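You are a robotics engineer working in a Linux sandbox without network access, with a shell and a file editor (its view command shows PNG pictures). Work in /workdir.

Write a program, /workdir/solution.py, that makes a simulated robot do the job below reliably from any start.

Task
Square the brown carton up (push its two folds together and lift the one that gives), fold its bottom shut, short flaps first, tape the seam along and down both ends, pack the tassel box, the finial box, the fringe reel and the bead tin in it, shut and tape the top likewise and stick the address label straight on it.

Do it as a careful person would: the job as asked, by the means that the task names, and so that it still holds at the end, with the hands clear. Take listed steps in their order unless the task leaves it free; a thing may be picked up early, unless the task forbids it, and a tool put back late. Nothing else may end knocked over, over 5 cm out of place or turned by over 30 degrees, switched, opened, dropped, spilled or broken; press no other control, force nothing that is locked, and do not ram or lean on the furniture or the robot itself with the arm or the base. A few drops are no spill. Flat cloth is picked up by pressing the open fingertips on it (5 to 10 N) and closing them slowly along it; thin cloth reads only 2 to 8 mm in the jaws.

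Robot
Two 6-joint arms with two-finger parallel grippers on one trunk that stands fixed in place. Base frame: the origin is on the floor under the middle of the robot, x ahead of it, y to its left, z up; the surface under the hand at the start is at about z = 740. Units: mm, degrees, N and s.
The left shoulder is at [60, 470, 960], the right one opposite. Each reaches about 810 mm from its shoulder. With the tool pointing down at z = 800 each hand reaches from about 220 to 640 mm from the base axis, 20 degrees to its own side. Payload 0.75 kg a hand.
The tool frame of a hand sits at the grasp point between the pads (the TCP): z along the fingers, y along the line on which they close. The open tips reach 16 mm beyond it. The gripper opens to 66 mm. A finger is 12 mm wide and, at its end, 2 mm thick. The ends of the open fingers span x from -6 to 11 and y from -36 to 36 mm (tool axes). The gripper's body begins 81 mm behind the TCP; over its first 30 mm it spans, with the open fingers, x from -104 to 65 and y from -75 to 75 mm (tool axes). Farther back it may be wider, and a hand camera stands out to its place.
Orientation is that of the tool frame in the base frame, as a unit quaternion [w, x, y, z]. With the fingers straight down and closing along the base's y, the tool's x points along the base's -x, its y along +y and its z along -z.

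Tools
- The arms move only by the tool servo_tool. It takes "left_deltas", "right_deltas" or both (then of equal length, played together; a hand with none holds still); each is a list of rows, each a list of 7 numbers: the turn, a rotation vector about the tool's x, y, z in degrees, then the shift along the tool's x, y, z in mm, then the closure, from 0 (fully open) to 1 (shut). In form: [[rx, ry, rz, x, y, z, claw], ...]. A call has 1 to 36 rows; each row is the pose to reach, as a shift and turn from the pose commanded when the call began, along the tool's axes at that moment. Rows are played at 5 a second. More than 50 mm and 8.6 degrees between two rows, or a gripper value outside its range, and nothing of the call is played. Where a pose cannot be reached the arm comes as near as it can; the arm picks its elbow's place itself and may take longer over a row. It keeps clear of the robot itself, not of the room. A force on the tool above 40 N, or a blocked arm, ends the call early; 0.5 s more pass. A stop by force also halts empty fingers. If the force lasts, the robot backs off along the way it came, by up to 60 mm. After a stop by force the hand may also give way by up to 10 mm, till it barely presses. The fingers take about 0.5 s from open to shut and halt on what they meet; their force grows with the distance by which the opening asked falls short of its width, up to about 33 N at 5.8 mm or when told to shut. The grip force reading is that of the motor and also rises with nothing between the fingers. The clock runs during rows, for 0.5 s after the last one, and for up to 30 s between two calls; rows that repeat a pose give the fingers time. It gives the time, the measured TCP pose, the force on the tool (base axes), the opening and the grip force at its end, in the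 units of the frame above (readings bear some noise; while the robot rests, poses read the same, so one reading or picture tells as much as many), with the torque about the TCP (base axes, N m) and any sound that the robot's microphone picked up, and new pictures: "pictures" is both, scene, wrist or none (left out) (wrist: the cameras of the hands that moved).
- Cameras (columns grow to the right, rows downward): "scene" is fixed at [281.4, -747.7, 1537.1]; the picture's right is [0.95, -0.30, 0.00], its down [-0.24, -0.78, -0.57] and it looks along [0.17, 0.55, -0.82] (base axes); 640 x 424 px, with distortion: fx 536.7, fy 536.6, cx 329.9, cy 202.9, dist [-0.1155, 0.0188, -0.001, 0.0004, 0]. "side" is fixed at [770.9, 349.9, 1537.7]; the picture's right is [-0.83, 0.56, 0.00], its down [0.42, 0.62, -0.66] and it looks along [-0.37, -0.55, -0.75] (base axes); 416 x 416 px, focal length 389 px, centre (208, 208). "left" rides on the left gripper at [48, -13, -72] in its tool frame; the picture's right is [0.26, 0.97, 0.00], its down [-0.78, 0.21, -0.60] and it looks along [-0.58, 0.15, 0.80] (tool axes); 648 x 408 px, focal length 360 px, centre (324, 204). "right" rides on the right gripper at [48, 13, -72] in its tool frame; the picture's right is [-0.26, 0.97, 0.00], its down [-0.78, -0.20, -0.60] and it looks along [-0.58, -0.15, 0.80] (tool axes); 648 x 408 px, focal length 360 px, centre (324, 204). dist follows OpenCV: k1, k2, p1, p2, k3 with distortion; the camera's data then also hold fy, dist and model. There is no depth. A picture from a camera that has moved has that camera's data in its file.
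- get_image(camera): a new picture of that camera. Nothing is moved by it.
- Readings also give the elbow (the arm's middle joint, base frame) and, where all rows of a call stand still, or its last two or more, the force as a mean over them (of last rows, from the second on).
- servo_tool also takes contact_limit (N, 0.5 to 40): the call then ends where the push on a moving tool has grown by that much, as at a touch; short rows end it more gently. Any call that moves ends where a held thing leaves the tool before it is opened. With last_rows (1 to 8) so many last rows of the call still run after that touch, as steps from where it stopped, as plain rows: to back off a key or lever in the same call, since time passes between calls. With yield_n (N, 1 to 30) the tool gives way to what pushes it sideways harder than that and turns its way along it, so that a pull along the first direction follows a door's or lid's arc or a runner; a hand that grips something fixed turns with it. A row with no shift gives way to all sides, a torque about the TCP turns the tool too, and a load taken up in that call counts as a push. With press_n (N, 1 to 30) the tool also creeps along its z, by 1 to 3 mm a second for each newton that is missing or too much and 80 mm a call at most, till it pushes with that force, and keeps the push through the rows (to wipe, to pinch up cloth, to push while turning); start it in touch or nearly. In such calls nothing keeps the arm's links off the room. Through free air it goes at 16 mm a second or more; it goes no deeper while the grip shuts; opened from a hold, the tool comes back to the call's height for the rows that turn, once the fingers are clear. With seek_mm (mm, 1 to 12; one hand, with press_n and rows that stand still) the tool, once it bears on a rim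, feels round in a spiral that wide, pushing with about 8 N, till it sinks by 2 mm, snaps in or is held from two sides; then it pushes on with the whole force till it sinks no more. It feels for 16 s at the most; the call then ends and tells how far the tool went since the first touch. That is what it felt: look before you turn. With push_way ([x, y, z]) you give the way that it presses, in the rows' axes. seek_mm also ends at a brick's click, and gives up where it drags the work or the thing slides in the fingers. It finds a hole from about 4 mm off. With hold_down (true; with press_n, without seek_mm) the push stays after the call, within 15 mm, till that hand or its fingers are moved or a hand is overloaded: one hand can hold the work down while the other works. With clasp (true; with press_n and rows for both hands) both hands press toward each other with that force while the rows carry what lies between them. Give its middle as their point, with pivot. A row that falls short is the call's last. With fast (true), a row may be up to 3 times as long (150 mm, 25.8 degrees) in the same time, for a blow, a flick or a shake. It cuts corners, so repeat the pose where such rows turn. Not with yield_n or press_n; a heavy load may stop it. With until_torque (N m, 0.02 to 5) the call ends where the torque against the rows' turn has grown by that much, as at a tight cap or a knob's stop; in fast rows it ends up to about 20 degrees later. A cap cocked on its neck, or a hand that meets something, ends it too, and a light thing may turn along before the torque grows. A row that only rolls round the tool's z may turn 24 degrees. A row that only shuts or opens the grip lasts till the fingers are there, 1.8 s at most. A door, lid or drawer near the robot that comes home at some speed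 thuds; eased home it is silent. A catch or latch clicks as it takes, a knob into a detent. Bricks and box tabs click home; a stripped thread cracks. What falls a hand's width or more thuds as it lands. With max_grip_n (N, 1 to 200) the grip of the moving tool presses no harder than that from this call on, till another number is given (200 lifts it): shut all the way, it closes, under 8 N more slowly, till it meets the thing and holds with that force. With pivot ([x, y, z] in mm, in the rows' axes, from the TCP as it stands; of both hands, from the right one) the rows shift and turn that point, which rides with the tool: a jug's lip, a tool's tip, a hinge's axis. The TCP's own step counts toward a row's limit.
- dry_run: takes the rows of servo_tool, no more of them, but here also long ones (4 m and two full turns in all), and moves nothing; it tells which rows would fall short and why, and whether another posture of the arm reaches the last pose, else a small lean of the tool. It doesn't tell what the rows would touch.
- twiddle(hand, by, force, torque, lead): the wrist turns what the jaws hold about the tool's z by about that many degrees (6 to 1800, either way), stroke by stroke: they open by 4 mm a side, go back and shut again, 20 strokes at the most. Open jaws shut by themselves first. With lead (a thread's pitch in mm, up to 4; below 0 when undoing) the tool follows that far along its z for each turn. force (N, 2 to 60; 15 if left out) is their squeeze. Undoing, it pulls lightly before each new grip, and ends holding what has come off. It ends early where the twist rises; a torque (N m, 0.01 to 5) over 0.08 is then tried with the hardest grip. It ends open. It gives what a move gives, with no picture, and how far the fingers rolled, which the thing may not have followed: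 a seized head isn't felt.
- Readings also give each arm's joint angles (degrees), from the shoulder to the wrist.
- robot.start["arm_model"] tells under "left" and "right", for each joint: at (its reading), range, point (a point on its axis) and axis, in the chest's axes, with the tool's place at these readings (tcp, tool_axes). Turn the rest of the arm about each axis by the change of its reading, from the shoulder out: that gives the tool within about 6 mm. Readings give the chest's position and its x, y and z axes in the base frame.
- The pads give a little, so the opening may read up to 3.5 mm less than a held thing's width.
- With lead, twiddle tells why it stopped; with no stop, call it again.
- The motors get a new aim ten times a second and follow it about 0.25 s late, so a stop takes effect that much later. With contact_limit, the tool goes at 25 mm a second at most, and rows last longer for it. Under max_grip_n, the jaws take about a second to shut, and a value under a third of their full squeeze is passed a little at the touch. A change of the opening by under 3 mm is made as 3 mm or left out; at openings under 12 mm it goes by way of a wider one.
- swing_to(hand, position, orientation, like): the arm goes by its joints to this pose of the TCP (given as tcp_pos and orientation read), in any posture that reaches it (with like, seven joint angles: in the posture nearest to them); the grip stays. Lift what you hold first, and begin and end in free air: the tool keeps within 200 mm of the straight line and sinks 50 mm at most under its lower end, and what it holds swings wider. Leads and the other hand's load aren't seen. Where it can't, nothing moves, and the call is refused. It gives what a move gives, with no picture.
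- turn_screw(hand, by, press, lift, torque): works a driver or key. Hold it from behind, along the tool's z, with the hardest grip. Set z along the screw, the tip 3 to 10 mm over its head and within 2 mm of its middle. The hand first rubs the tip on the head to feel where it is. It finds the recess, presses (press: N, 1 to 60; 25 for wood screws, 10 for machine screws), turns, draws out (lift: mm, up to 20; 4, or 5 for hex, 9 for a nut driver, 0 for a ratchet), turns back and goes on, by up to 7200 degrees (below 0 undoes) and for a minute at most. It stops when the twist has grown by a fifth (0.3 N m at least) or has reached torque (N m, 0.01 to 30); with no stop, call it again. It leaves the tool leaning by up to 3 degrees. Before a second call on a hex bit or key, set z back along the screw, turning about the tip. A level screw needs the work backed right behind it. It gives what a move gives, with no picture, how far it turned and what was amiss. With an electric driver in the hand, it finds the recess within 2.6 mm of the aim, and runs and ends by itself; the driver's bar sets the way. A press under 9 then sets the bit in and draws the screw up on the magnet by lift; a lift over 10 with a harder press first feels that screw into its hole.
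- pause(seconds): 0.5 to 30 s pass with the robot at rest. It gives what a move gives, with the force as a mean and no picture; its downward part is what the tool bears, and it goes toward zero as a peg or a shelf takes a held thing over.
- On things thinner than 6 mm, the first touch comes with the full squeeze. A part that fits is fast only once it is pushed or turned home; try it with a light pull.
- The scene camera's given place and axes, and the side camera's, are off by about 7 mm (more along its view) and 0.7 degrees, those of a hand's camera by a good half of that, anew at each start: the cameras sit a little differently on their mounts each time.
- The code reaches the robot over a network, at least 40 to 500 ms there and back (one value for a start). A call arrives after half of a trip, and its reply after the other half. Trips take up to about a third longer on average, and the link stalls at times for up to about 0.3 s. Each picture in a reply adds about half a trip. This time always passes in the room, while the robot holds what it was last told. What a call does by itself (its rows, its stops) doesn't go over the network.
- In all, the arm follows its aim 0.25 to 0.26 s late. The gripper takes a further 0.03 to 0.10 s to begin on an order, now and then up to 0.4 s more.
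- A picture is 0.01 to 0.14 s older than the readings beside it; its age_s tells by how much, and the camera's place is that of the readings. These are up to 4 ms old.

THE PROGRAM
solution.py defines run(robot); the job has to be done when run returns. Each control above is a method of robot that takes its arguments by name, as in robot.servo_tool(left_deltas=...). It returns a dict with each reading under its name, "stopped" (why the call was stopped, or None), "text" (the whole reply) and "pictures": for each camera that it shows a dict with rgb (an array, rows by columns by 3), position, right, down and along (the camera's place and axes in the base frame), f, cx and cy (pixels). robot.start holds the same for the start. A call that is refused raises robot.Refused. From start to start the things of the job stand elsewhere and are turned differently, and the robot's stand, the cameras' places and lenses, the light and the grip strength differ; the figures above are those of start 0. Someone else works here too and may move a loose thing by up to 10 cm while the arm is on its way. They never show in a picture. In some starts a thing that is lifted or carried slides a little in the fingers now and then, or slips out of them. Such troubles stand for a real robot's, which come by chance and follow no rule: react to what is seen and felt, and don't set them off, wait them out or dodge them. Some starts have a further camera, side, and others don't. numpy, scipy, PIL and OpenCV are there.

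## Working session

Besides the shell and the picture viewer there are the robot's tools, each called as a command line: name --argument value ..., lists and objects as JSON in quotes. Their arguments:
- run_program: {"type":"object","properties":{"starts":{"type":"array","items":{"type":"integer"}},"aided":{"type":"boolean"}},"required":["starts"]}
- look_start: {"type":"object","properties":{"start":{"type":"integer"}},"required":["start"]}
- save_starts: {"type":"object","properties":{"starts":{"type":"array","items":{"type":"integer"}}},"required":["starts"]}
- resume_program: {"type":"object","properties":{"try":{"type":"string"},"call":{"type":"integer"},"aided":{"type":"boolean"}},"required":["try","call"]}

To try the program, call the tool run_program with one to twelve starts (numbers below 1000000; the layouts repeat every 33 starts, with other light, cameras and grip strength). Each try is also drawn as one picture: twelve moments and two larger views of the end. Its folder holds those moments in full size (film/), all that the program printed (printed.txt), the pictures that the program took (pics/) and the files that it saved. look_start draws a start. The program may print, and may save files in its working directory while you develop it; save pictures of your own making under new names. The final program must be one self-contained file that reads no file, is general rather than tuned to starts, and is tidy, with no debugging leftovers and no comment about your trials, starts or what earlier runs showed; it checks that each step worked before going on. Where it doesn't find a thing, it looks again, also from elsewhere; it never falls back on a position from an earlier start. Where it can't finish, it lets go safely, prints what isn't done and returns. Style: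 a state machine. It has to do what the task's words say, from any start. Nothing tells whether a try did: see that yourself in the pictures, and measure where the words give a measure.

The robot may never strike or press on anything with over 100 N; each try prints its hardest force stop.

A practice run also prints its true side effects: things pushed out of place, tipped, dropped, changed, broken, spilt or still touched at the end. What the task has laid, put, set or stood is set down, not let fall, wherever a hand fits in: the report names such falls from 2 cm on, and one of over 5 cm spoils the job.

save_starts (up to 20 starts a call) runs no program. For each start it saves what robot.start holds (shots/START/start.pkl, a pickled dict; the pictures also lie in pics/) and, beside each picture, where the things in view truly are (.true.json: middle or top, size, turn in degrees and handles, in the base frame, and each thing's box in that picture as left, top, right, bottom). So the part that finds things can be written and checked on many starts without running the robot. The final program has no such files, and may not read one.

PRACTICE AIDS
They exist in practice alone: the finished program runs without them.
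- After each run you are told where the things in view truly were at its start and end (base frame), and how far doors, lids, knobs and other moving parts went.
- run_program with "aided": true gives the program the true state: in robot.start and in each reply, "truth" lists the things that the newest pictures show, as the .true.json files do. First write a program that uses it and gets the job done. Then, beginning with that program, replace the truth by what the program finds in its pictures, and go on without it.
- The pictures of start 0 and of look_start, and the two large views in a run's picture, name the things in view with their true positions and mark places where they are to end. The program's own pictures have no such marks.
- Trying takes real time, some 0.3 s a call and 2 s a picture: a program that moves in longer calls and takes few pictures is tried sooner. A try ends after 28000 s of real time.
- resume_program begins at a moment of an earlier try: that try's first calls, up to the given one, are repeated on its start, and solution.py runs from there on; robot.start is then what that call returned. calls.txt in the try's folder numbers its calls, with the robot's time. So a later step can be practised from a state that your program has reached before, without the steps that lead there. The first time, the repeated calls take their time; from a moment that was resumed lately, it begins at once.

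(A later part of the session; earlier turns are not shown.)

```bash
cd /workdir && cat src/85_job.py
```

```text
# ---------------------------------------------------------------- the job

FOLD_PUSH = 17.0  # N at the first try
STARTED = 10.0  # degrees between the walls, from which a light push opens them further
SQUARED = 60.0  # degrees between the walls, from which the clasp does the rest
DROOPS = (2, 2, 4, 0)  # degrees of the gun in the fingers that each strip on a seam allows for
TRIES = 4  # at a step
DRAGS = 6  # of the flat carton
MOST_TROUBLES = 12


class Job:
    """A state machine. A state acts, checks and names the next state; after a trouble it comes again."""

    def __init__(self, link):
        self.robot = Robot(link)
        self.scene = Scene(self.robot)
        self.table = self.plan = self.gun_home = self.gun_level = self.hold = self.picked_at = self.label_grip = None
        self.doubts = []  # the looks that the carton may have since it was handled
        self.shots = []  # the last pictures of it
        self.packed = {}  # the height of each good in the carton
        self.gun_out = False
        self.tries = Counter()
        self.begin("bottom")

    def begin(self, end):
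        self.end = end  # of the carton, which is to be closed next
        self.short, self.rests = 0, dict.fromkeys(HANDS, 0)  # the angles of its short flaps and of each hand's long one
        self.level = False  # the short flaps are taken to lie low enough for the long ones
        self.unbroken = False  # a strip of tape has been heard to run all the way

    def run(self):
        state, troubles = self.survey, 0
        try:
            while state:
                try:
                    state = state()
                except Trouble as why:
                    print(f"{state.__name__}: {why}")
                    troubles += 1
                    if troubles > MOST_TROUBLES:
                        raise GiveUp("too much has gone wrong")
                    self.recover()
        except GiveUp as why:
            print(f"Not done: the job from the step '{state.__name__}' at the carton's {self.end} on ({why}).")
            self.withdraw()

    def attempt(self, step, most=TRIES):
        self.tries[step, self.end] += 1
        if self.tries[step, self.end] > most:
            raise GiveUp(f"cannot {step}")
        return self.tries[step, self.end]

    def recover(self):
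        """Backs both hands out of whatever they were doing."""
        robot = self.robot
        for arm in robot.arms.values():
            if not arm.held and arm.gap > arm.gap_goal + 8:
                with suppress(Trouble):
                    let_go(robot, arm, OPENING)
        back = {name: Way(arm.pose @ Pose((0, 0, -20))) for name, arm in robot.arms.items()
                if arm.pose.p[2] < 985 or robot.clearance(arm, arm.read) < 50}
        if back:
            with suppress(Trouble):
                robot.move(back, speed=60)
        for arm in robot.arms.values():
            with suppress(Trouble):
                rise = min(1000 - arm.pose.p[2], 200)
                robot.go(arm, *(arm.hover(arm.goal, share * rise) for share in (0.3, 0.6, 1)), speed=100)
                robot.swing(arm, arm.read)

    def withdraw(self):
        """Puts down what is held and takes the hands away."""
        for _ in range(3):
            self.recover()
            with suppress(Trouble):
                if self.holding():
                    self.set_aside()
                if self.holding_gun():
                    self.lay_gun_down()
                break
        for arm in self.robot.arms.values():
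            with suppress(Trouble):
                if not arm.held:
                    stand_by(self.robot, arm)

    # The carton

    def carton(self):
        """The carton; the free hands look at it anew if it has been handled."""
        if self.doubts:
            robot, middle = self.robot, np.vstack(self.scene["carton"].parts()).mean(0)
            free = [arm for arm in robot.arms.values() if not arm.busy]
            self.shots = []
            if len(free) == 1:
                self.shots += look_from(robot, **{free[0].name: carton_view(robot, free[0], middle, -50, 130, 420)})
            self.shots += look_from(robot, **{arm.name: carton_view(robot, arm, middle) for arm in free})
            if not self.scene.see("carton", self.shots, self.doubts):
                self.shots = self.scene.search("carton", self.doubts)
            self.doubts = []
        return self.scene["carton"]

    def expect(self, place, *looks):
        self.scene.note("carton", Thing(looks[0], *place[:3]))
        self.doubts = list(looks)

    def standing(self, shut=False):
        """The standing carton's look, with the long flaps shut or at rest."""
        return standing_look(self.end, self.short, *((90, 90) if shut else self.rests.values()))

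    def stance(self):
        carton = self.carton()
        return stance_of(carton.look.up, *carton.values[:4])

    def is_at(self, place, within):
        return (np.abs(self.carton().values[:3] - place) <= within).all()

    def is_shut(self):
        seam = seam_of(self.stance())
        shut = is_shut(self.shots[-1], seam)
        self.scene.see("carton", self.shots, [self.standing(shut)])
        return shut

    def bring_to(self, place, within=(14, 14, 6)):
        """Slides the standing carton to a place."""
        while not self.is_at(place, within):
            self.attempt("slide the carton", 10)
            look, start = self.carton().look, self.stance()
            self.doubts = [look]
            slide_carton(self.robot, start, stance_of(self.end, *place))
            self.expect(place, look)

    # The goods

    def holding(self):
        return self.hold is not None and self.hold.arm.held > 0 and not self.holding_gun()

    def fetch(self, name):
        def hover(place):
            hold = self.hold = hold_for(self.scene, name, place)
            stand_by(self.robot, self.robot.other(hold.arm))
            if hold.best_ease(place) > CRAMPED:
                hold.hover(place)
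                return hold.arm
            self.attempt(f"slide the {name} clear")
            clear = self.plan.way_out(name, place, self.table)
            hold.slide(place, clear)
            self.scene.note(name, hold.thing_at(clear))
            return hover(clear)

        if not self.holding():
            self.picked_at = self.scene.approach(name, hover)
            self.hold.pick(self.picked_at)

    @contextmanager
    def carrying(self):
        """The good that is held is no thing on the table, unless it slips: then it is taken to lie under the hand."""
        hold = self.hold
        self.scene.forget(hold.name)
        try:
            yield
        except Slip:
            self.scene.note(hold.name, hold.thing_at(Pose(hold.arm.pose.p, self.picked_at.R)))
            raise

    def set_aside(self):
        """Puts the good that is held where the work leaves it alone, or back if that has not worked.

        The right hand only hands it on.
        """
        hold = self.hold
        hold.tries += 1
        place = self.plan.parking(hold, self.picked_at.p, self.table) if hold.tries % 2 else self.picked_at
        with self.carrying():
            hold.put(place)
        self.scene.note(hold.name, hold.thing_at(place))
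        if hold.tries > 1:
            self.scene.confirm([name for name in GOODS if name not in self.packed])

    # The tape gun

    def holding_gun(self):
        return self.robot.right.held == HANDLE_WIDTH

    def fetch_gun(self):
        robot, scene = self.robot, self.scene
        gun = scene.approach("tape gun", lambda place: hover_over_gun(robot, place))
        self.gun_home, self.gun_out = self.gun_home or scene["tape gun"], True
        self.gun_level = feel_handle(robot, gun) * UP
        take_gun(robot, gun.shifted(self.gun_level))
        scene.forget("tape gun")

    def lay_gun_down(self):
        self.scene.forget("tape gun")
        return_gun(self.robot, self.gun_home.place.shifted(self.gun_level))
        self.scene.note("tape gun", self.gun_home)
        self.gun_out = False

    # The label

    def label_left_behind(self, shots):
        feeder = self.scene["label"]
        label = locate(shots, [feeder.look], self.scene.others("label"), feeder.values)
        return label is not None and label.place.apart(feeder.place)[0] < 20

    # The states

    def survey(self):
        self.attempt("make out the things on the table", 2)
        robot, scene = self.robot, self.scene
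        for arm in robot.arms.values():
            robot.swing(arm, arm.read)
        shots = look_round(robot)
        for name, thing in calibrate(shots, list(robot.arms.values())).items():
            scene.note(name, thing)
        for name in LOOKS:
            if name not in scene.things:
                scene.search(name)
        self.table = table_in(shots, scene.things.values())
        return self.make_room

    def make_room(self):
        """Sets aside the goods that are in the way."""
        self.carton()
        self.plan = plan = Plan(self.scene)
        plan.choose_opening()
        if not self.holding() and not plan.in_the_way():
            self.scene.confirm(GOODS)
        names = [name for name in plan.in_the_way() if self.tries[f"set the {name} aside", self.end] < TRIES]
        if not self.holding() and not names:
            return self.draw_near
        name = self.hold.name if self.holding() else names[0]
        self.attempt(f"set the {name} aside", 2 * TRIES)
        self.fetch(name)
        self.set_aside()
        return self.make_room

    def draw_near(self):
        """Draws the flat carton to where both hands can open it."""
        if self.doubts:
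            return self.make_room
        carton, plan = self.carton(), self.plan
        if not plan.drag or self.tries["drag the carton", self.end] == DRAGS:
            return self.square_up
        self.attempt("drag the carton", DRAGS)
        self.doubts = [carton.look]
        self.expect(drag_carton(self.robot, carton.values[:3], plan.drag), lying_look(FLAT, 1))
        return self.draw_near

    def square_up(self):
        carton = self.carton()
        wall = carton.values[3]
        if wall > SQUARED:
            return self.stand_up
        if wall < STARTED:
            tries = self.attempt("make the folds give", 6)
            self.doubts = looks = [lying_look(angle, 8) for angle in (20, 4)]
            start_folds(self.robot, carton.place, max(wall, FLAT), min(FOLD_PUSH + 4 * (tries - 1), 32))
        else:
            self.attempt("square the carton up")
            self.doubts = looks = [lying_look(angle, 10) for angle in (74, 45, 20)]
            square_carton(self.robot, carton.place, wall)
        self.expect(carton.values, *looks)
        return self.square_up

    def stand_up(self):
        """The clasp also makes the carton truly square."""
        carton = self.carton()
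        slant = abs(carton.values[3] - 90)
        if carton.look.up == "bottom" and slant < 10 and self.is_at(STANDING_PLACE, (25, 25, 12)):
            return self.fold_short
        if carton.look.up == "side" and carton.values[3] < SQUARED:
            return self.square_up
        self.attempt("stand the carton on its top", 6)
        start = self.stance()
        self.doubts = looks = [self.standing(), lying_look(74, 10)]
        wide = 25 + 55 * np.tan(np.radians(slant))
        turn_carton(self.robot, start, stance_of("bottom", *STANDING_PLACE), (0, 180), (20, -15), wide)
        self.expect(STANDING_PLACE, *looks)
        return self.stand_up

    def fold_short(self):
        tries = self.attempt("fold the short flaps", 5)
        limp = self.end == "bottom" and not self.short
        if not limp:
            self.bring_to(STANDING_PLACE if self.end == "bottom" else PACKING_PLACE, (25, 25, 12))
        elif abs(self.carton().values[3] - 90) > 10 or not self.is_at(STANDING_PLACE, (25, 25, 12)):
            return self.stand_up
        place, seam = self.carton().values[:3], seam_of(self.stance())
        self.doubts = [self.standing(), *[standing_look("bottom", 0, 0, 0, 115)] * limp]
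        if fold_short_flaps(self.robot, seam, limp, (0, -5, 5)[(tries - 1) % 3]):
            self.doubts[0] = standing_look(self.end, 90, 0, 0)
            if self.is_at(place, (25, 25, 12)):
                self.short, self.level = 90, True
                return self.fold_long
        return self.fold_short

    def fold_long(self):
        if not self.level and not any(self.rests.values()):
            return self.fold_short
        self.attempt("fold the long flaps", 6)
        if self.doubts:
            self.doubts = [self.standing()]
        self.bring_to(self.plan.closing, (9, 9, 4))
        place, seam = self.carton().values[:3], seam_of(self.stance())
        self.doubts, self.level = [self.standing()], False
        fold_long_flaps(self.robot, seam, self.rests)
        self.expect(place + FOLD_DRIFT, self.standing(shut=True), self.standing())
        return self.tape

    def tape(self):
        """The left hand holds the long flaps down till the tape does."""
        if not self.robot.left.busy:
            return self.put_gun_back
        self.attempt("get at the seam", 7)
        if not self.is_shut():
            raise Trouble("the long flaps are not shut")
        seam, rack = seam_of(self.stance()), np.clip(0.8 * (90 - self.carton().values[3]), -3, 3)
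        if None in wall_tilts(self.robot.right, seam):
            raise Trouble("the seam is out of the gun's reach")
        self.doubts = [self.standing(shut=True), self.standing()]
        self.fetch_gun()
        droop = DROOPS[self.attempt("tape the seam", len(DROOPS)) - 1]
        self.unbroken |= tape_seam(self.robot, seam, rack, droop)
        return self.put_gun_back

    def put_gun_back(self):
        if self.gun_out:
            self.attempt("put the tape gun back", 6)
            stand_by(self.robot, self.robot.left)
            if not self.holding_gun():
                self.fetch_gun()
            self.lay_gun_down()
        self.doubts = [self.standing(shut=True), self.standing()]
        return self.check_tape

    def check_tape(self):
        """The strip has to show all the way; unless it was also heard to run unbroken, more of them are laid."""
        if not self.is_shut():
            return self.fold_long
        robot, seam, strips = self.robot, seam_of(self.stance()), self.tries["tape the seam", self.end]
        end_view = carton_view(robot, robot.right, seam((-60, 0, 0)), 90, 280, 220)
        share = tape_share(self.shots + look_from(robot, right=end_view), seam)
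        whole = share == 1 and (self.unbroken or strips > 2)
        if whole or strips >= len(DROOPS):
            if not whole:
                print(f"Not done: the tape on the carton's {self.end} is not whole.")
            return self.turn_over if self.end == "bottom" else self.peel_label
        self.bring_to(self.plan.closing + FOLD_DRIFT, (12, 12, 4))
        hold_down(robot, seam_of(self.stance()))
        self.doubts = [self.standing(shut=True)]
        return self.tape

    def turn_over(self):
        """The carton's outline is much the same whichever side is up, so the tape has to tell."""
        def tape_seen(look):
            fits = self.scene.see("carton", self.shots, [look])
            return fits and tape_share(self.shots, pose_of(self.stance()) @ BOTTOM_SEAM)

        place = self.plan.turning
        looks = [standing_look("top", 0, 0, 0), lying_look(90, 2, 90), self.standing(shut=True)]
        if self.doubts:
            self.carton()
            self.scene.see("carton", self.shots, [max(looks, key=lambda look: min(tape_seen(look), 0.5))])
        if self.carton().look.up == "top":
            self.begin("top")
            return self.pack
        self.attempt("turn the carton over")
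        if self.carton().look.up == "bottom":
            self.bring_to(place, (20, 20, 6))
        start, self.doubts = self.stance(), looks
        turn_carton(self.robot, start, stance_of("top", *place), range(-30, 31, 10), (0, 25))
        self.expect(place, *looks)
        return self.turn_over

    def pack(self):
        for name in GOODS:
            if name not in self.packed:
                self.attempt(f"pack the {name}", 5)
                if self.holding() and not self.is_at(PACKING_PLACE, (15, 15, 8)):
                    self.set_aside()
                self.bring_to(PACKING_PLACE, (15, 15, 8))
                stance = self.stance()
                self.fetch(name)
                if not self.hold.fit_to_stow:
                    self.set_aside()
                    return self.pack
                self.doubts = [self.standing()]
                self.hold.tries += 1
                with self.carrying():
                    stow(self.hold, stance, self.packed)
                self.packed[name] = self.hold.look.size[2]
                return self.pack
        return self.fold_short

    def peel_label(self):
        robot, scene, self.hold = self.robot, self.scene, None
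        spot = seam_of(self.stance()) @ LABEL_SPOT
        label = scene.approach("label", lambda place: hover_over_label(robot, place)).shifted(LABEL[2] * UP)
        self.label_grip, before, ease = label_grip(robot, label, spot)
        aside = self.plan.closing - (0, 50, 0)
        crowded = ease < 9 and self.carton().values[1] > aside[1] + 20
        if crowded and self.plan.clearance(zones_at(aside, *CLOSING_ZONES)) > 5:
            self.bring_to(aside)
            return self.peel_label
        self.attempt("peel the label off")
        take_label(robot, label, self.label_grip, before)
        return self.lay_label

    def lay_label(self):
        self.attempt("stick the label on")
        spot = seam_of(self.stance()) @ LABEL_SPOT
        shot, held = show_label(self.robot, spot, self.label_grip)
        if not held and self.label_left_behind([shot]):
            self.robot.left.empty()
            return self.peel_label
        self.doubts = [self.standing(shut=True)]
        stick_label(self.robot, spot, self.label_grip)
        return self.check_label

    def check_label(self):
        robot, spot = self.robot, seam_of(self.stance()) @ LABEL_SPOT
        self.attempt("find the label")
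        looks, expected = [sheet_look(spot.p[2])], (*spot.p[:2], spot.yaw)
        label = locate(self.shots, looks, (), expected)
        label = label or locate(look_from(robot, left=overview(robot, robot.left, spot.p)), looks, (), expected)
        if label and np.linalg.norm(label.values[:2] - spot.p[:2]) < 60:
            askew = abs(wrap(label.values[2] - spot.yaw, 90))
            print("The job is done." if askew < 5 else f"Not done: the label is {askew:.0f} degrees askew.")
            return self.withdraw
        if self.label_left_behind(look_from(robot, left=overview(robot, robot.left, self.scene["label"].values))):
            return self.peel_label
        raise GiveUp("the label is neither on the carton nor on its feeder")


def run(robot):
    Job(robot).run()
```

View /workdir/v/f094a.png

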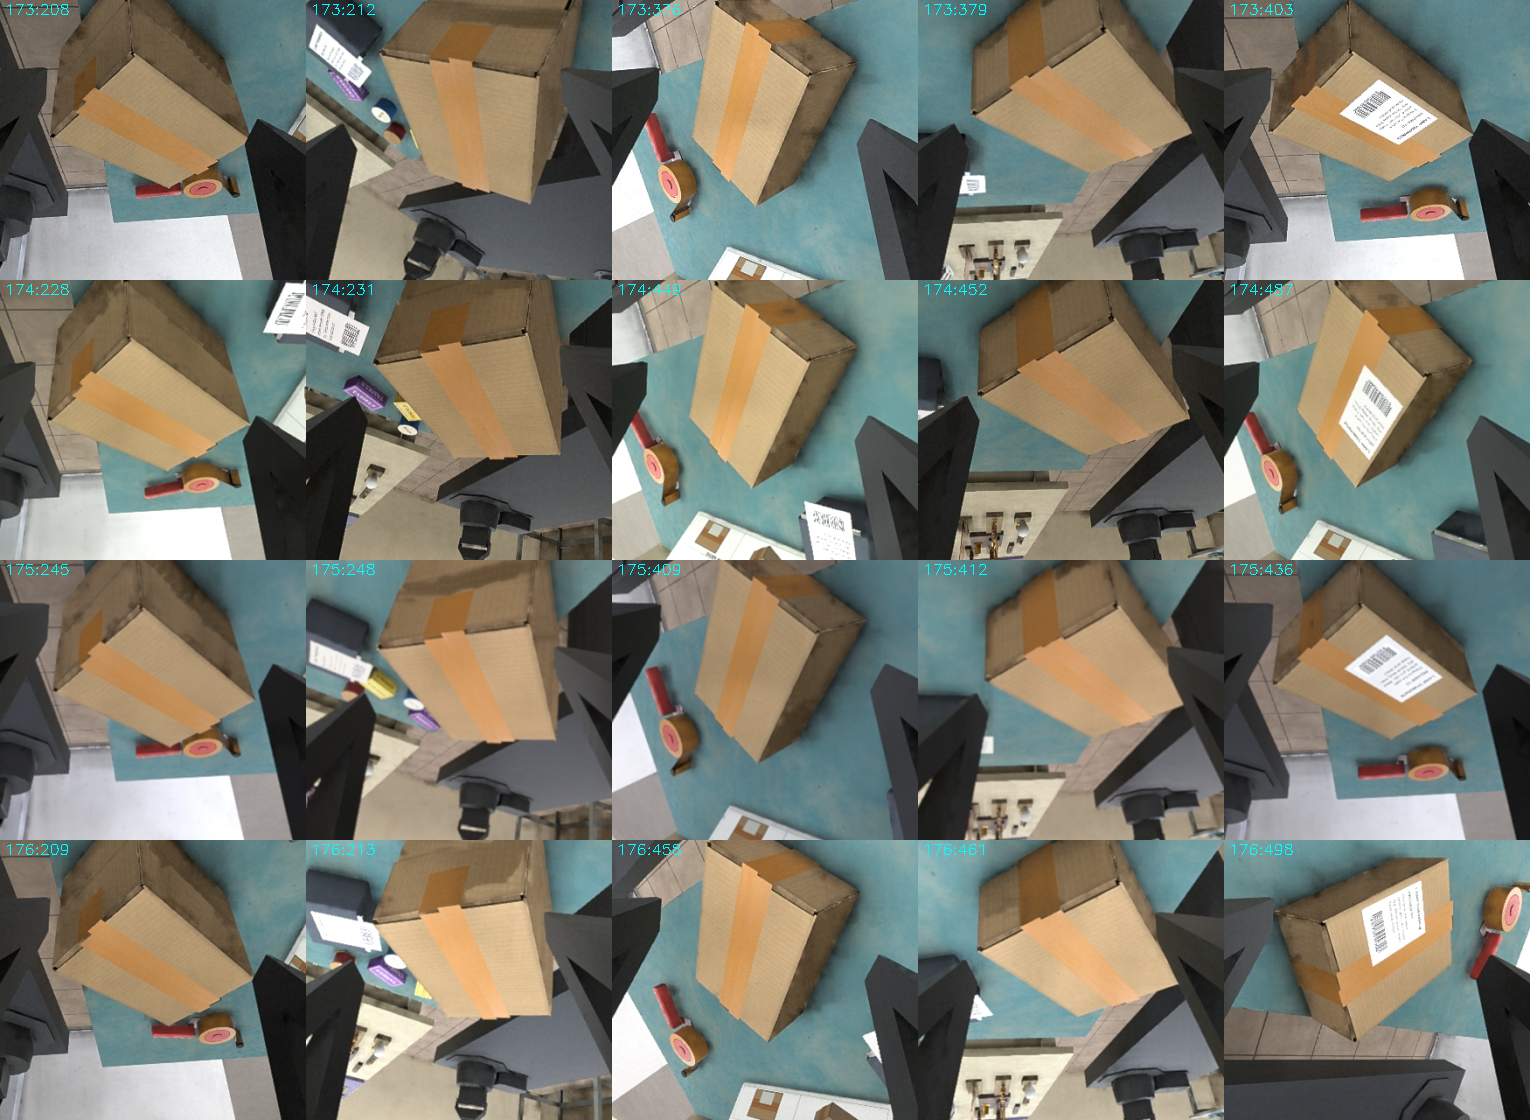

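View /workdir/v/f094b.png

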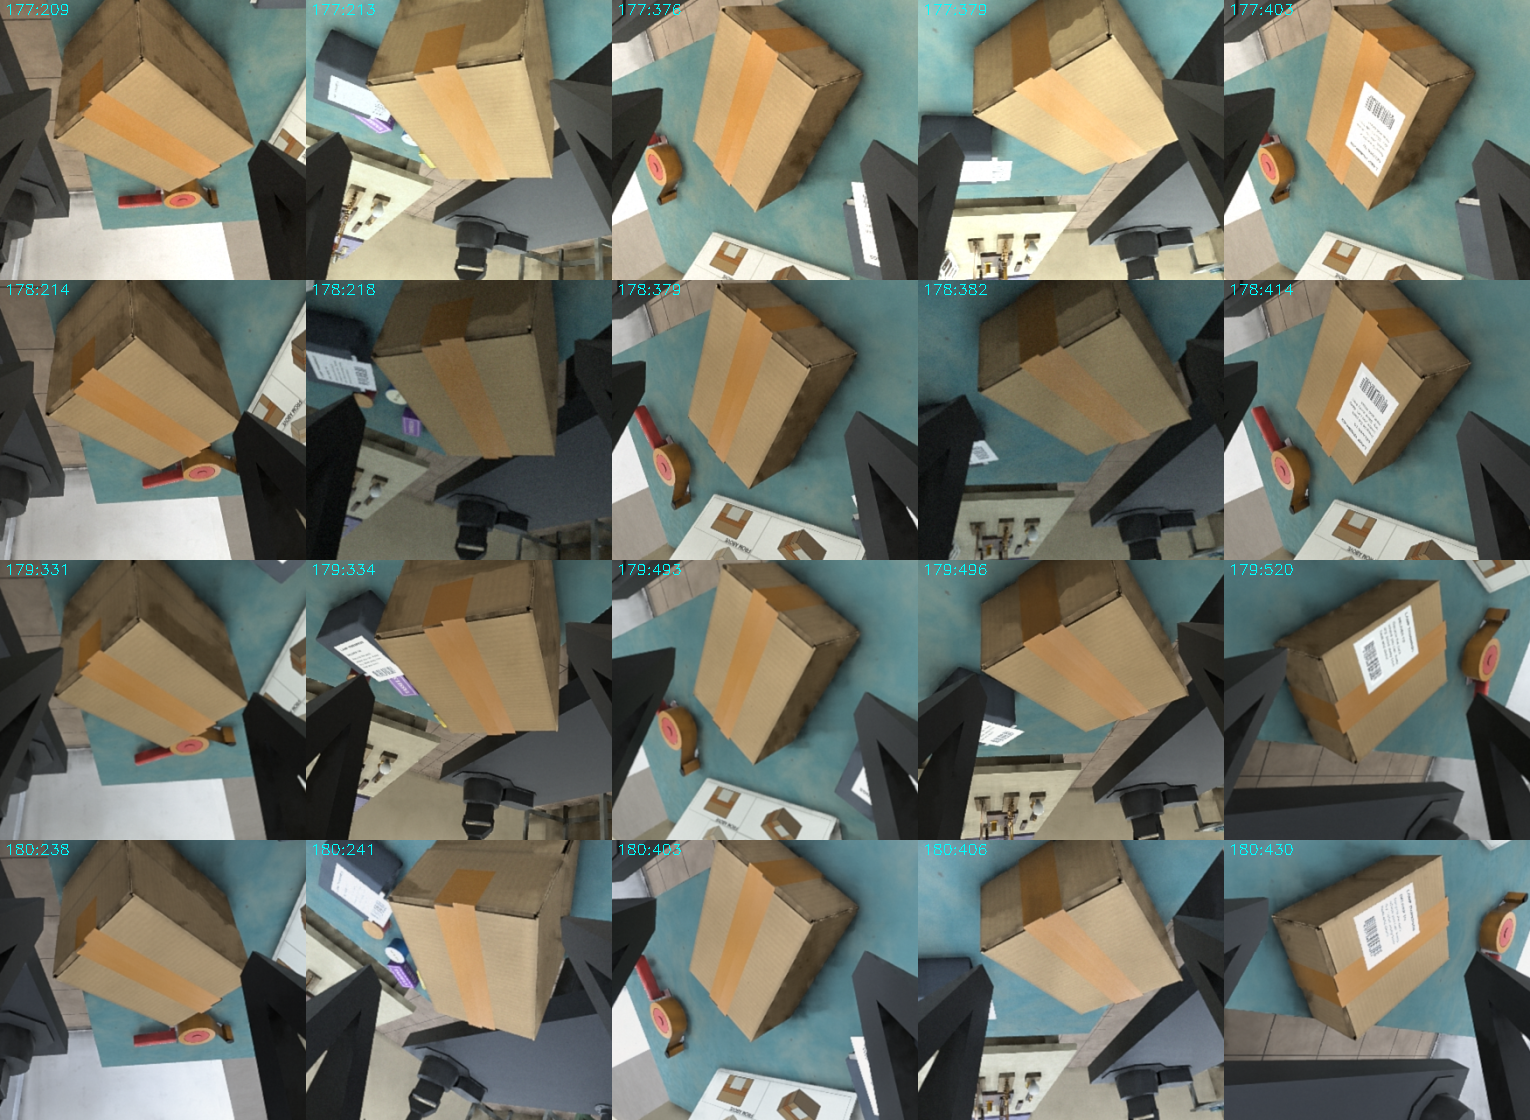

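View /workdir/v/f094c.png

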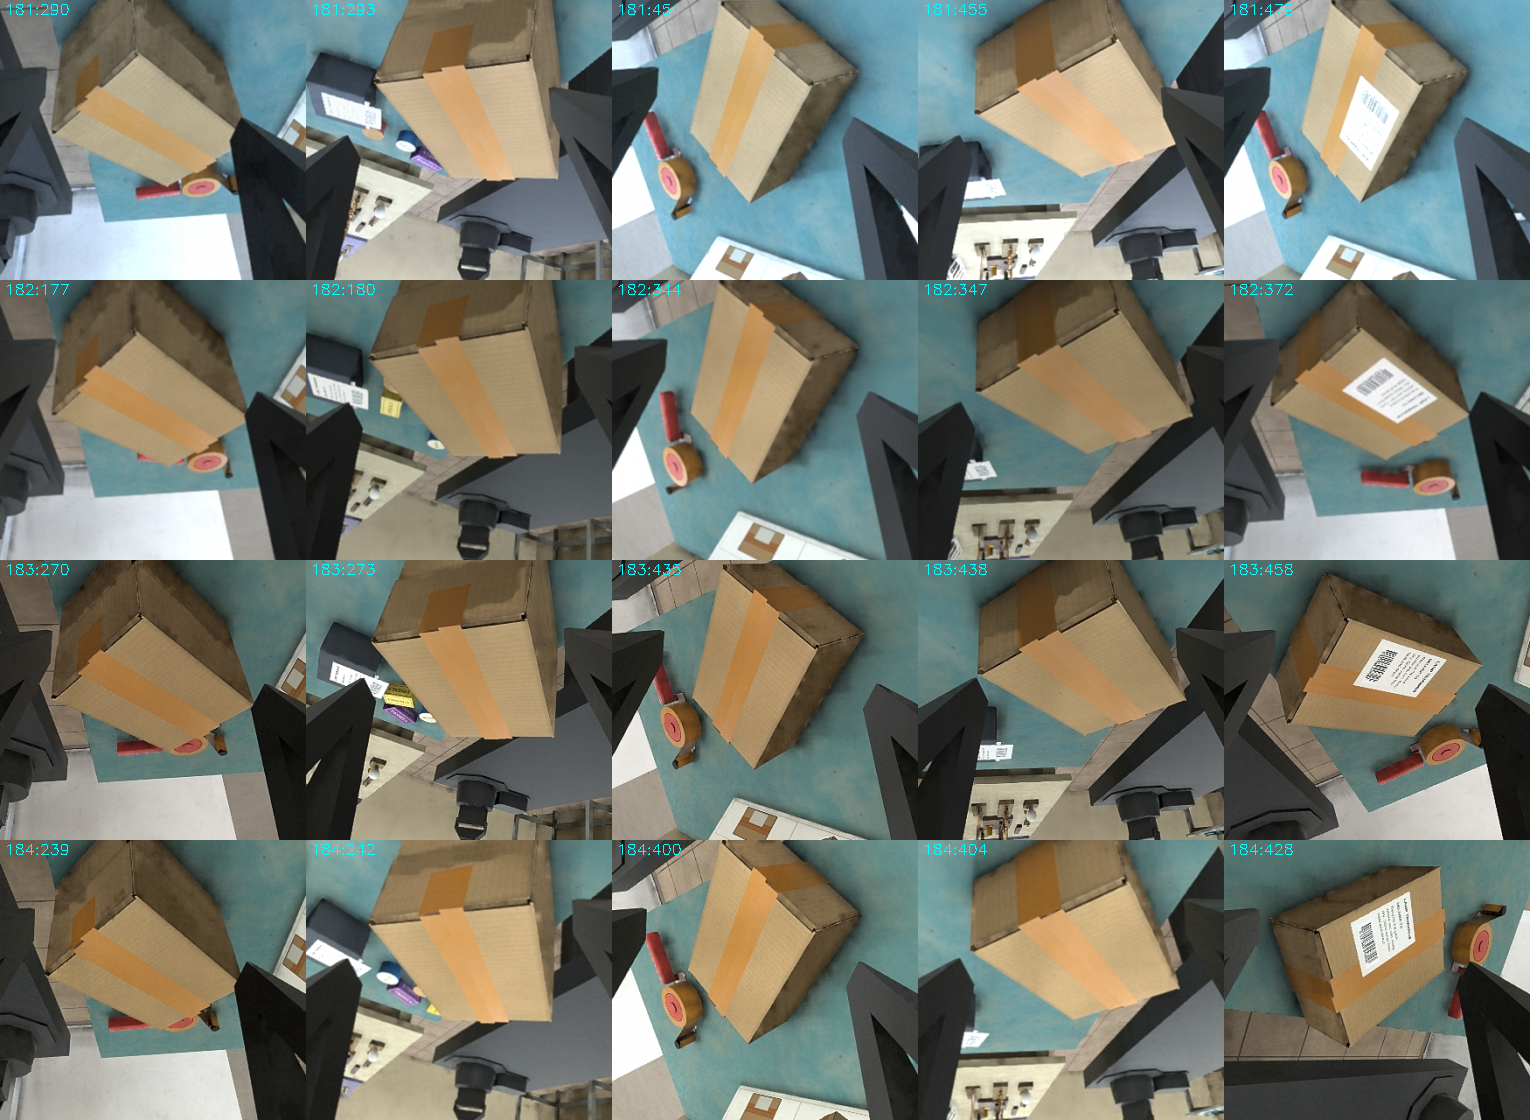

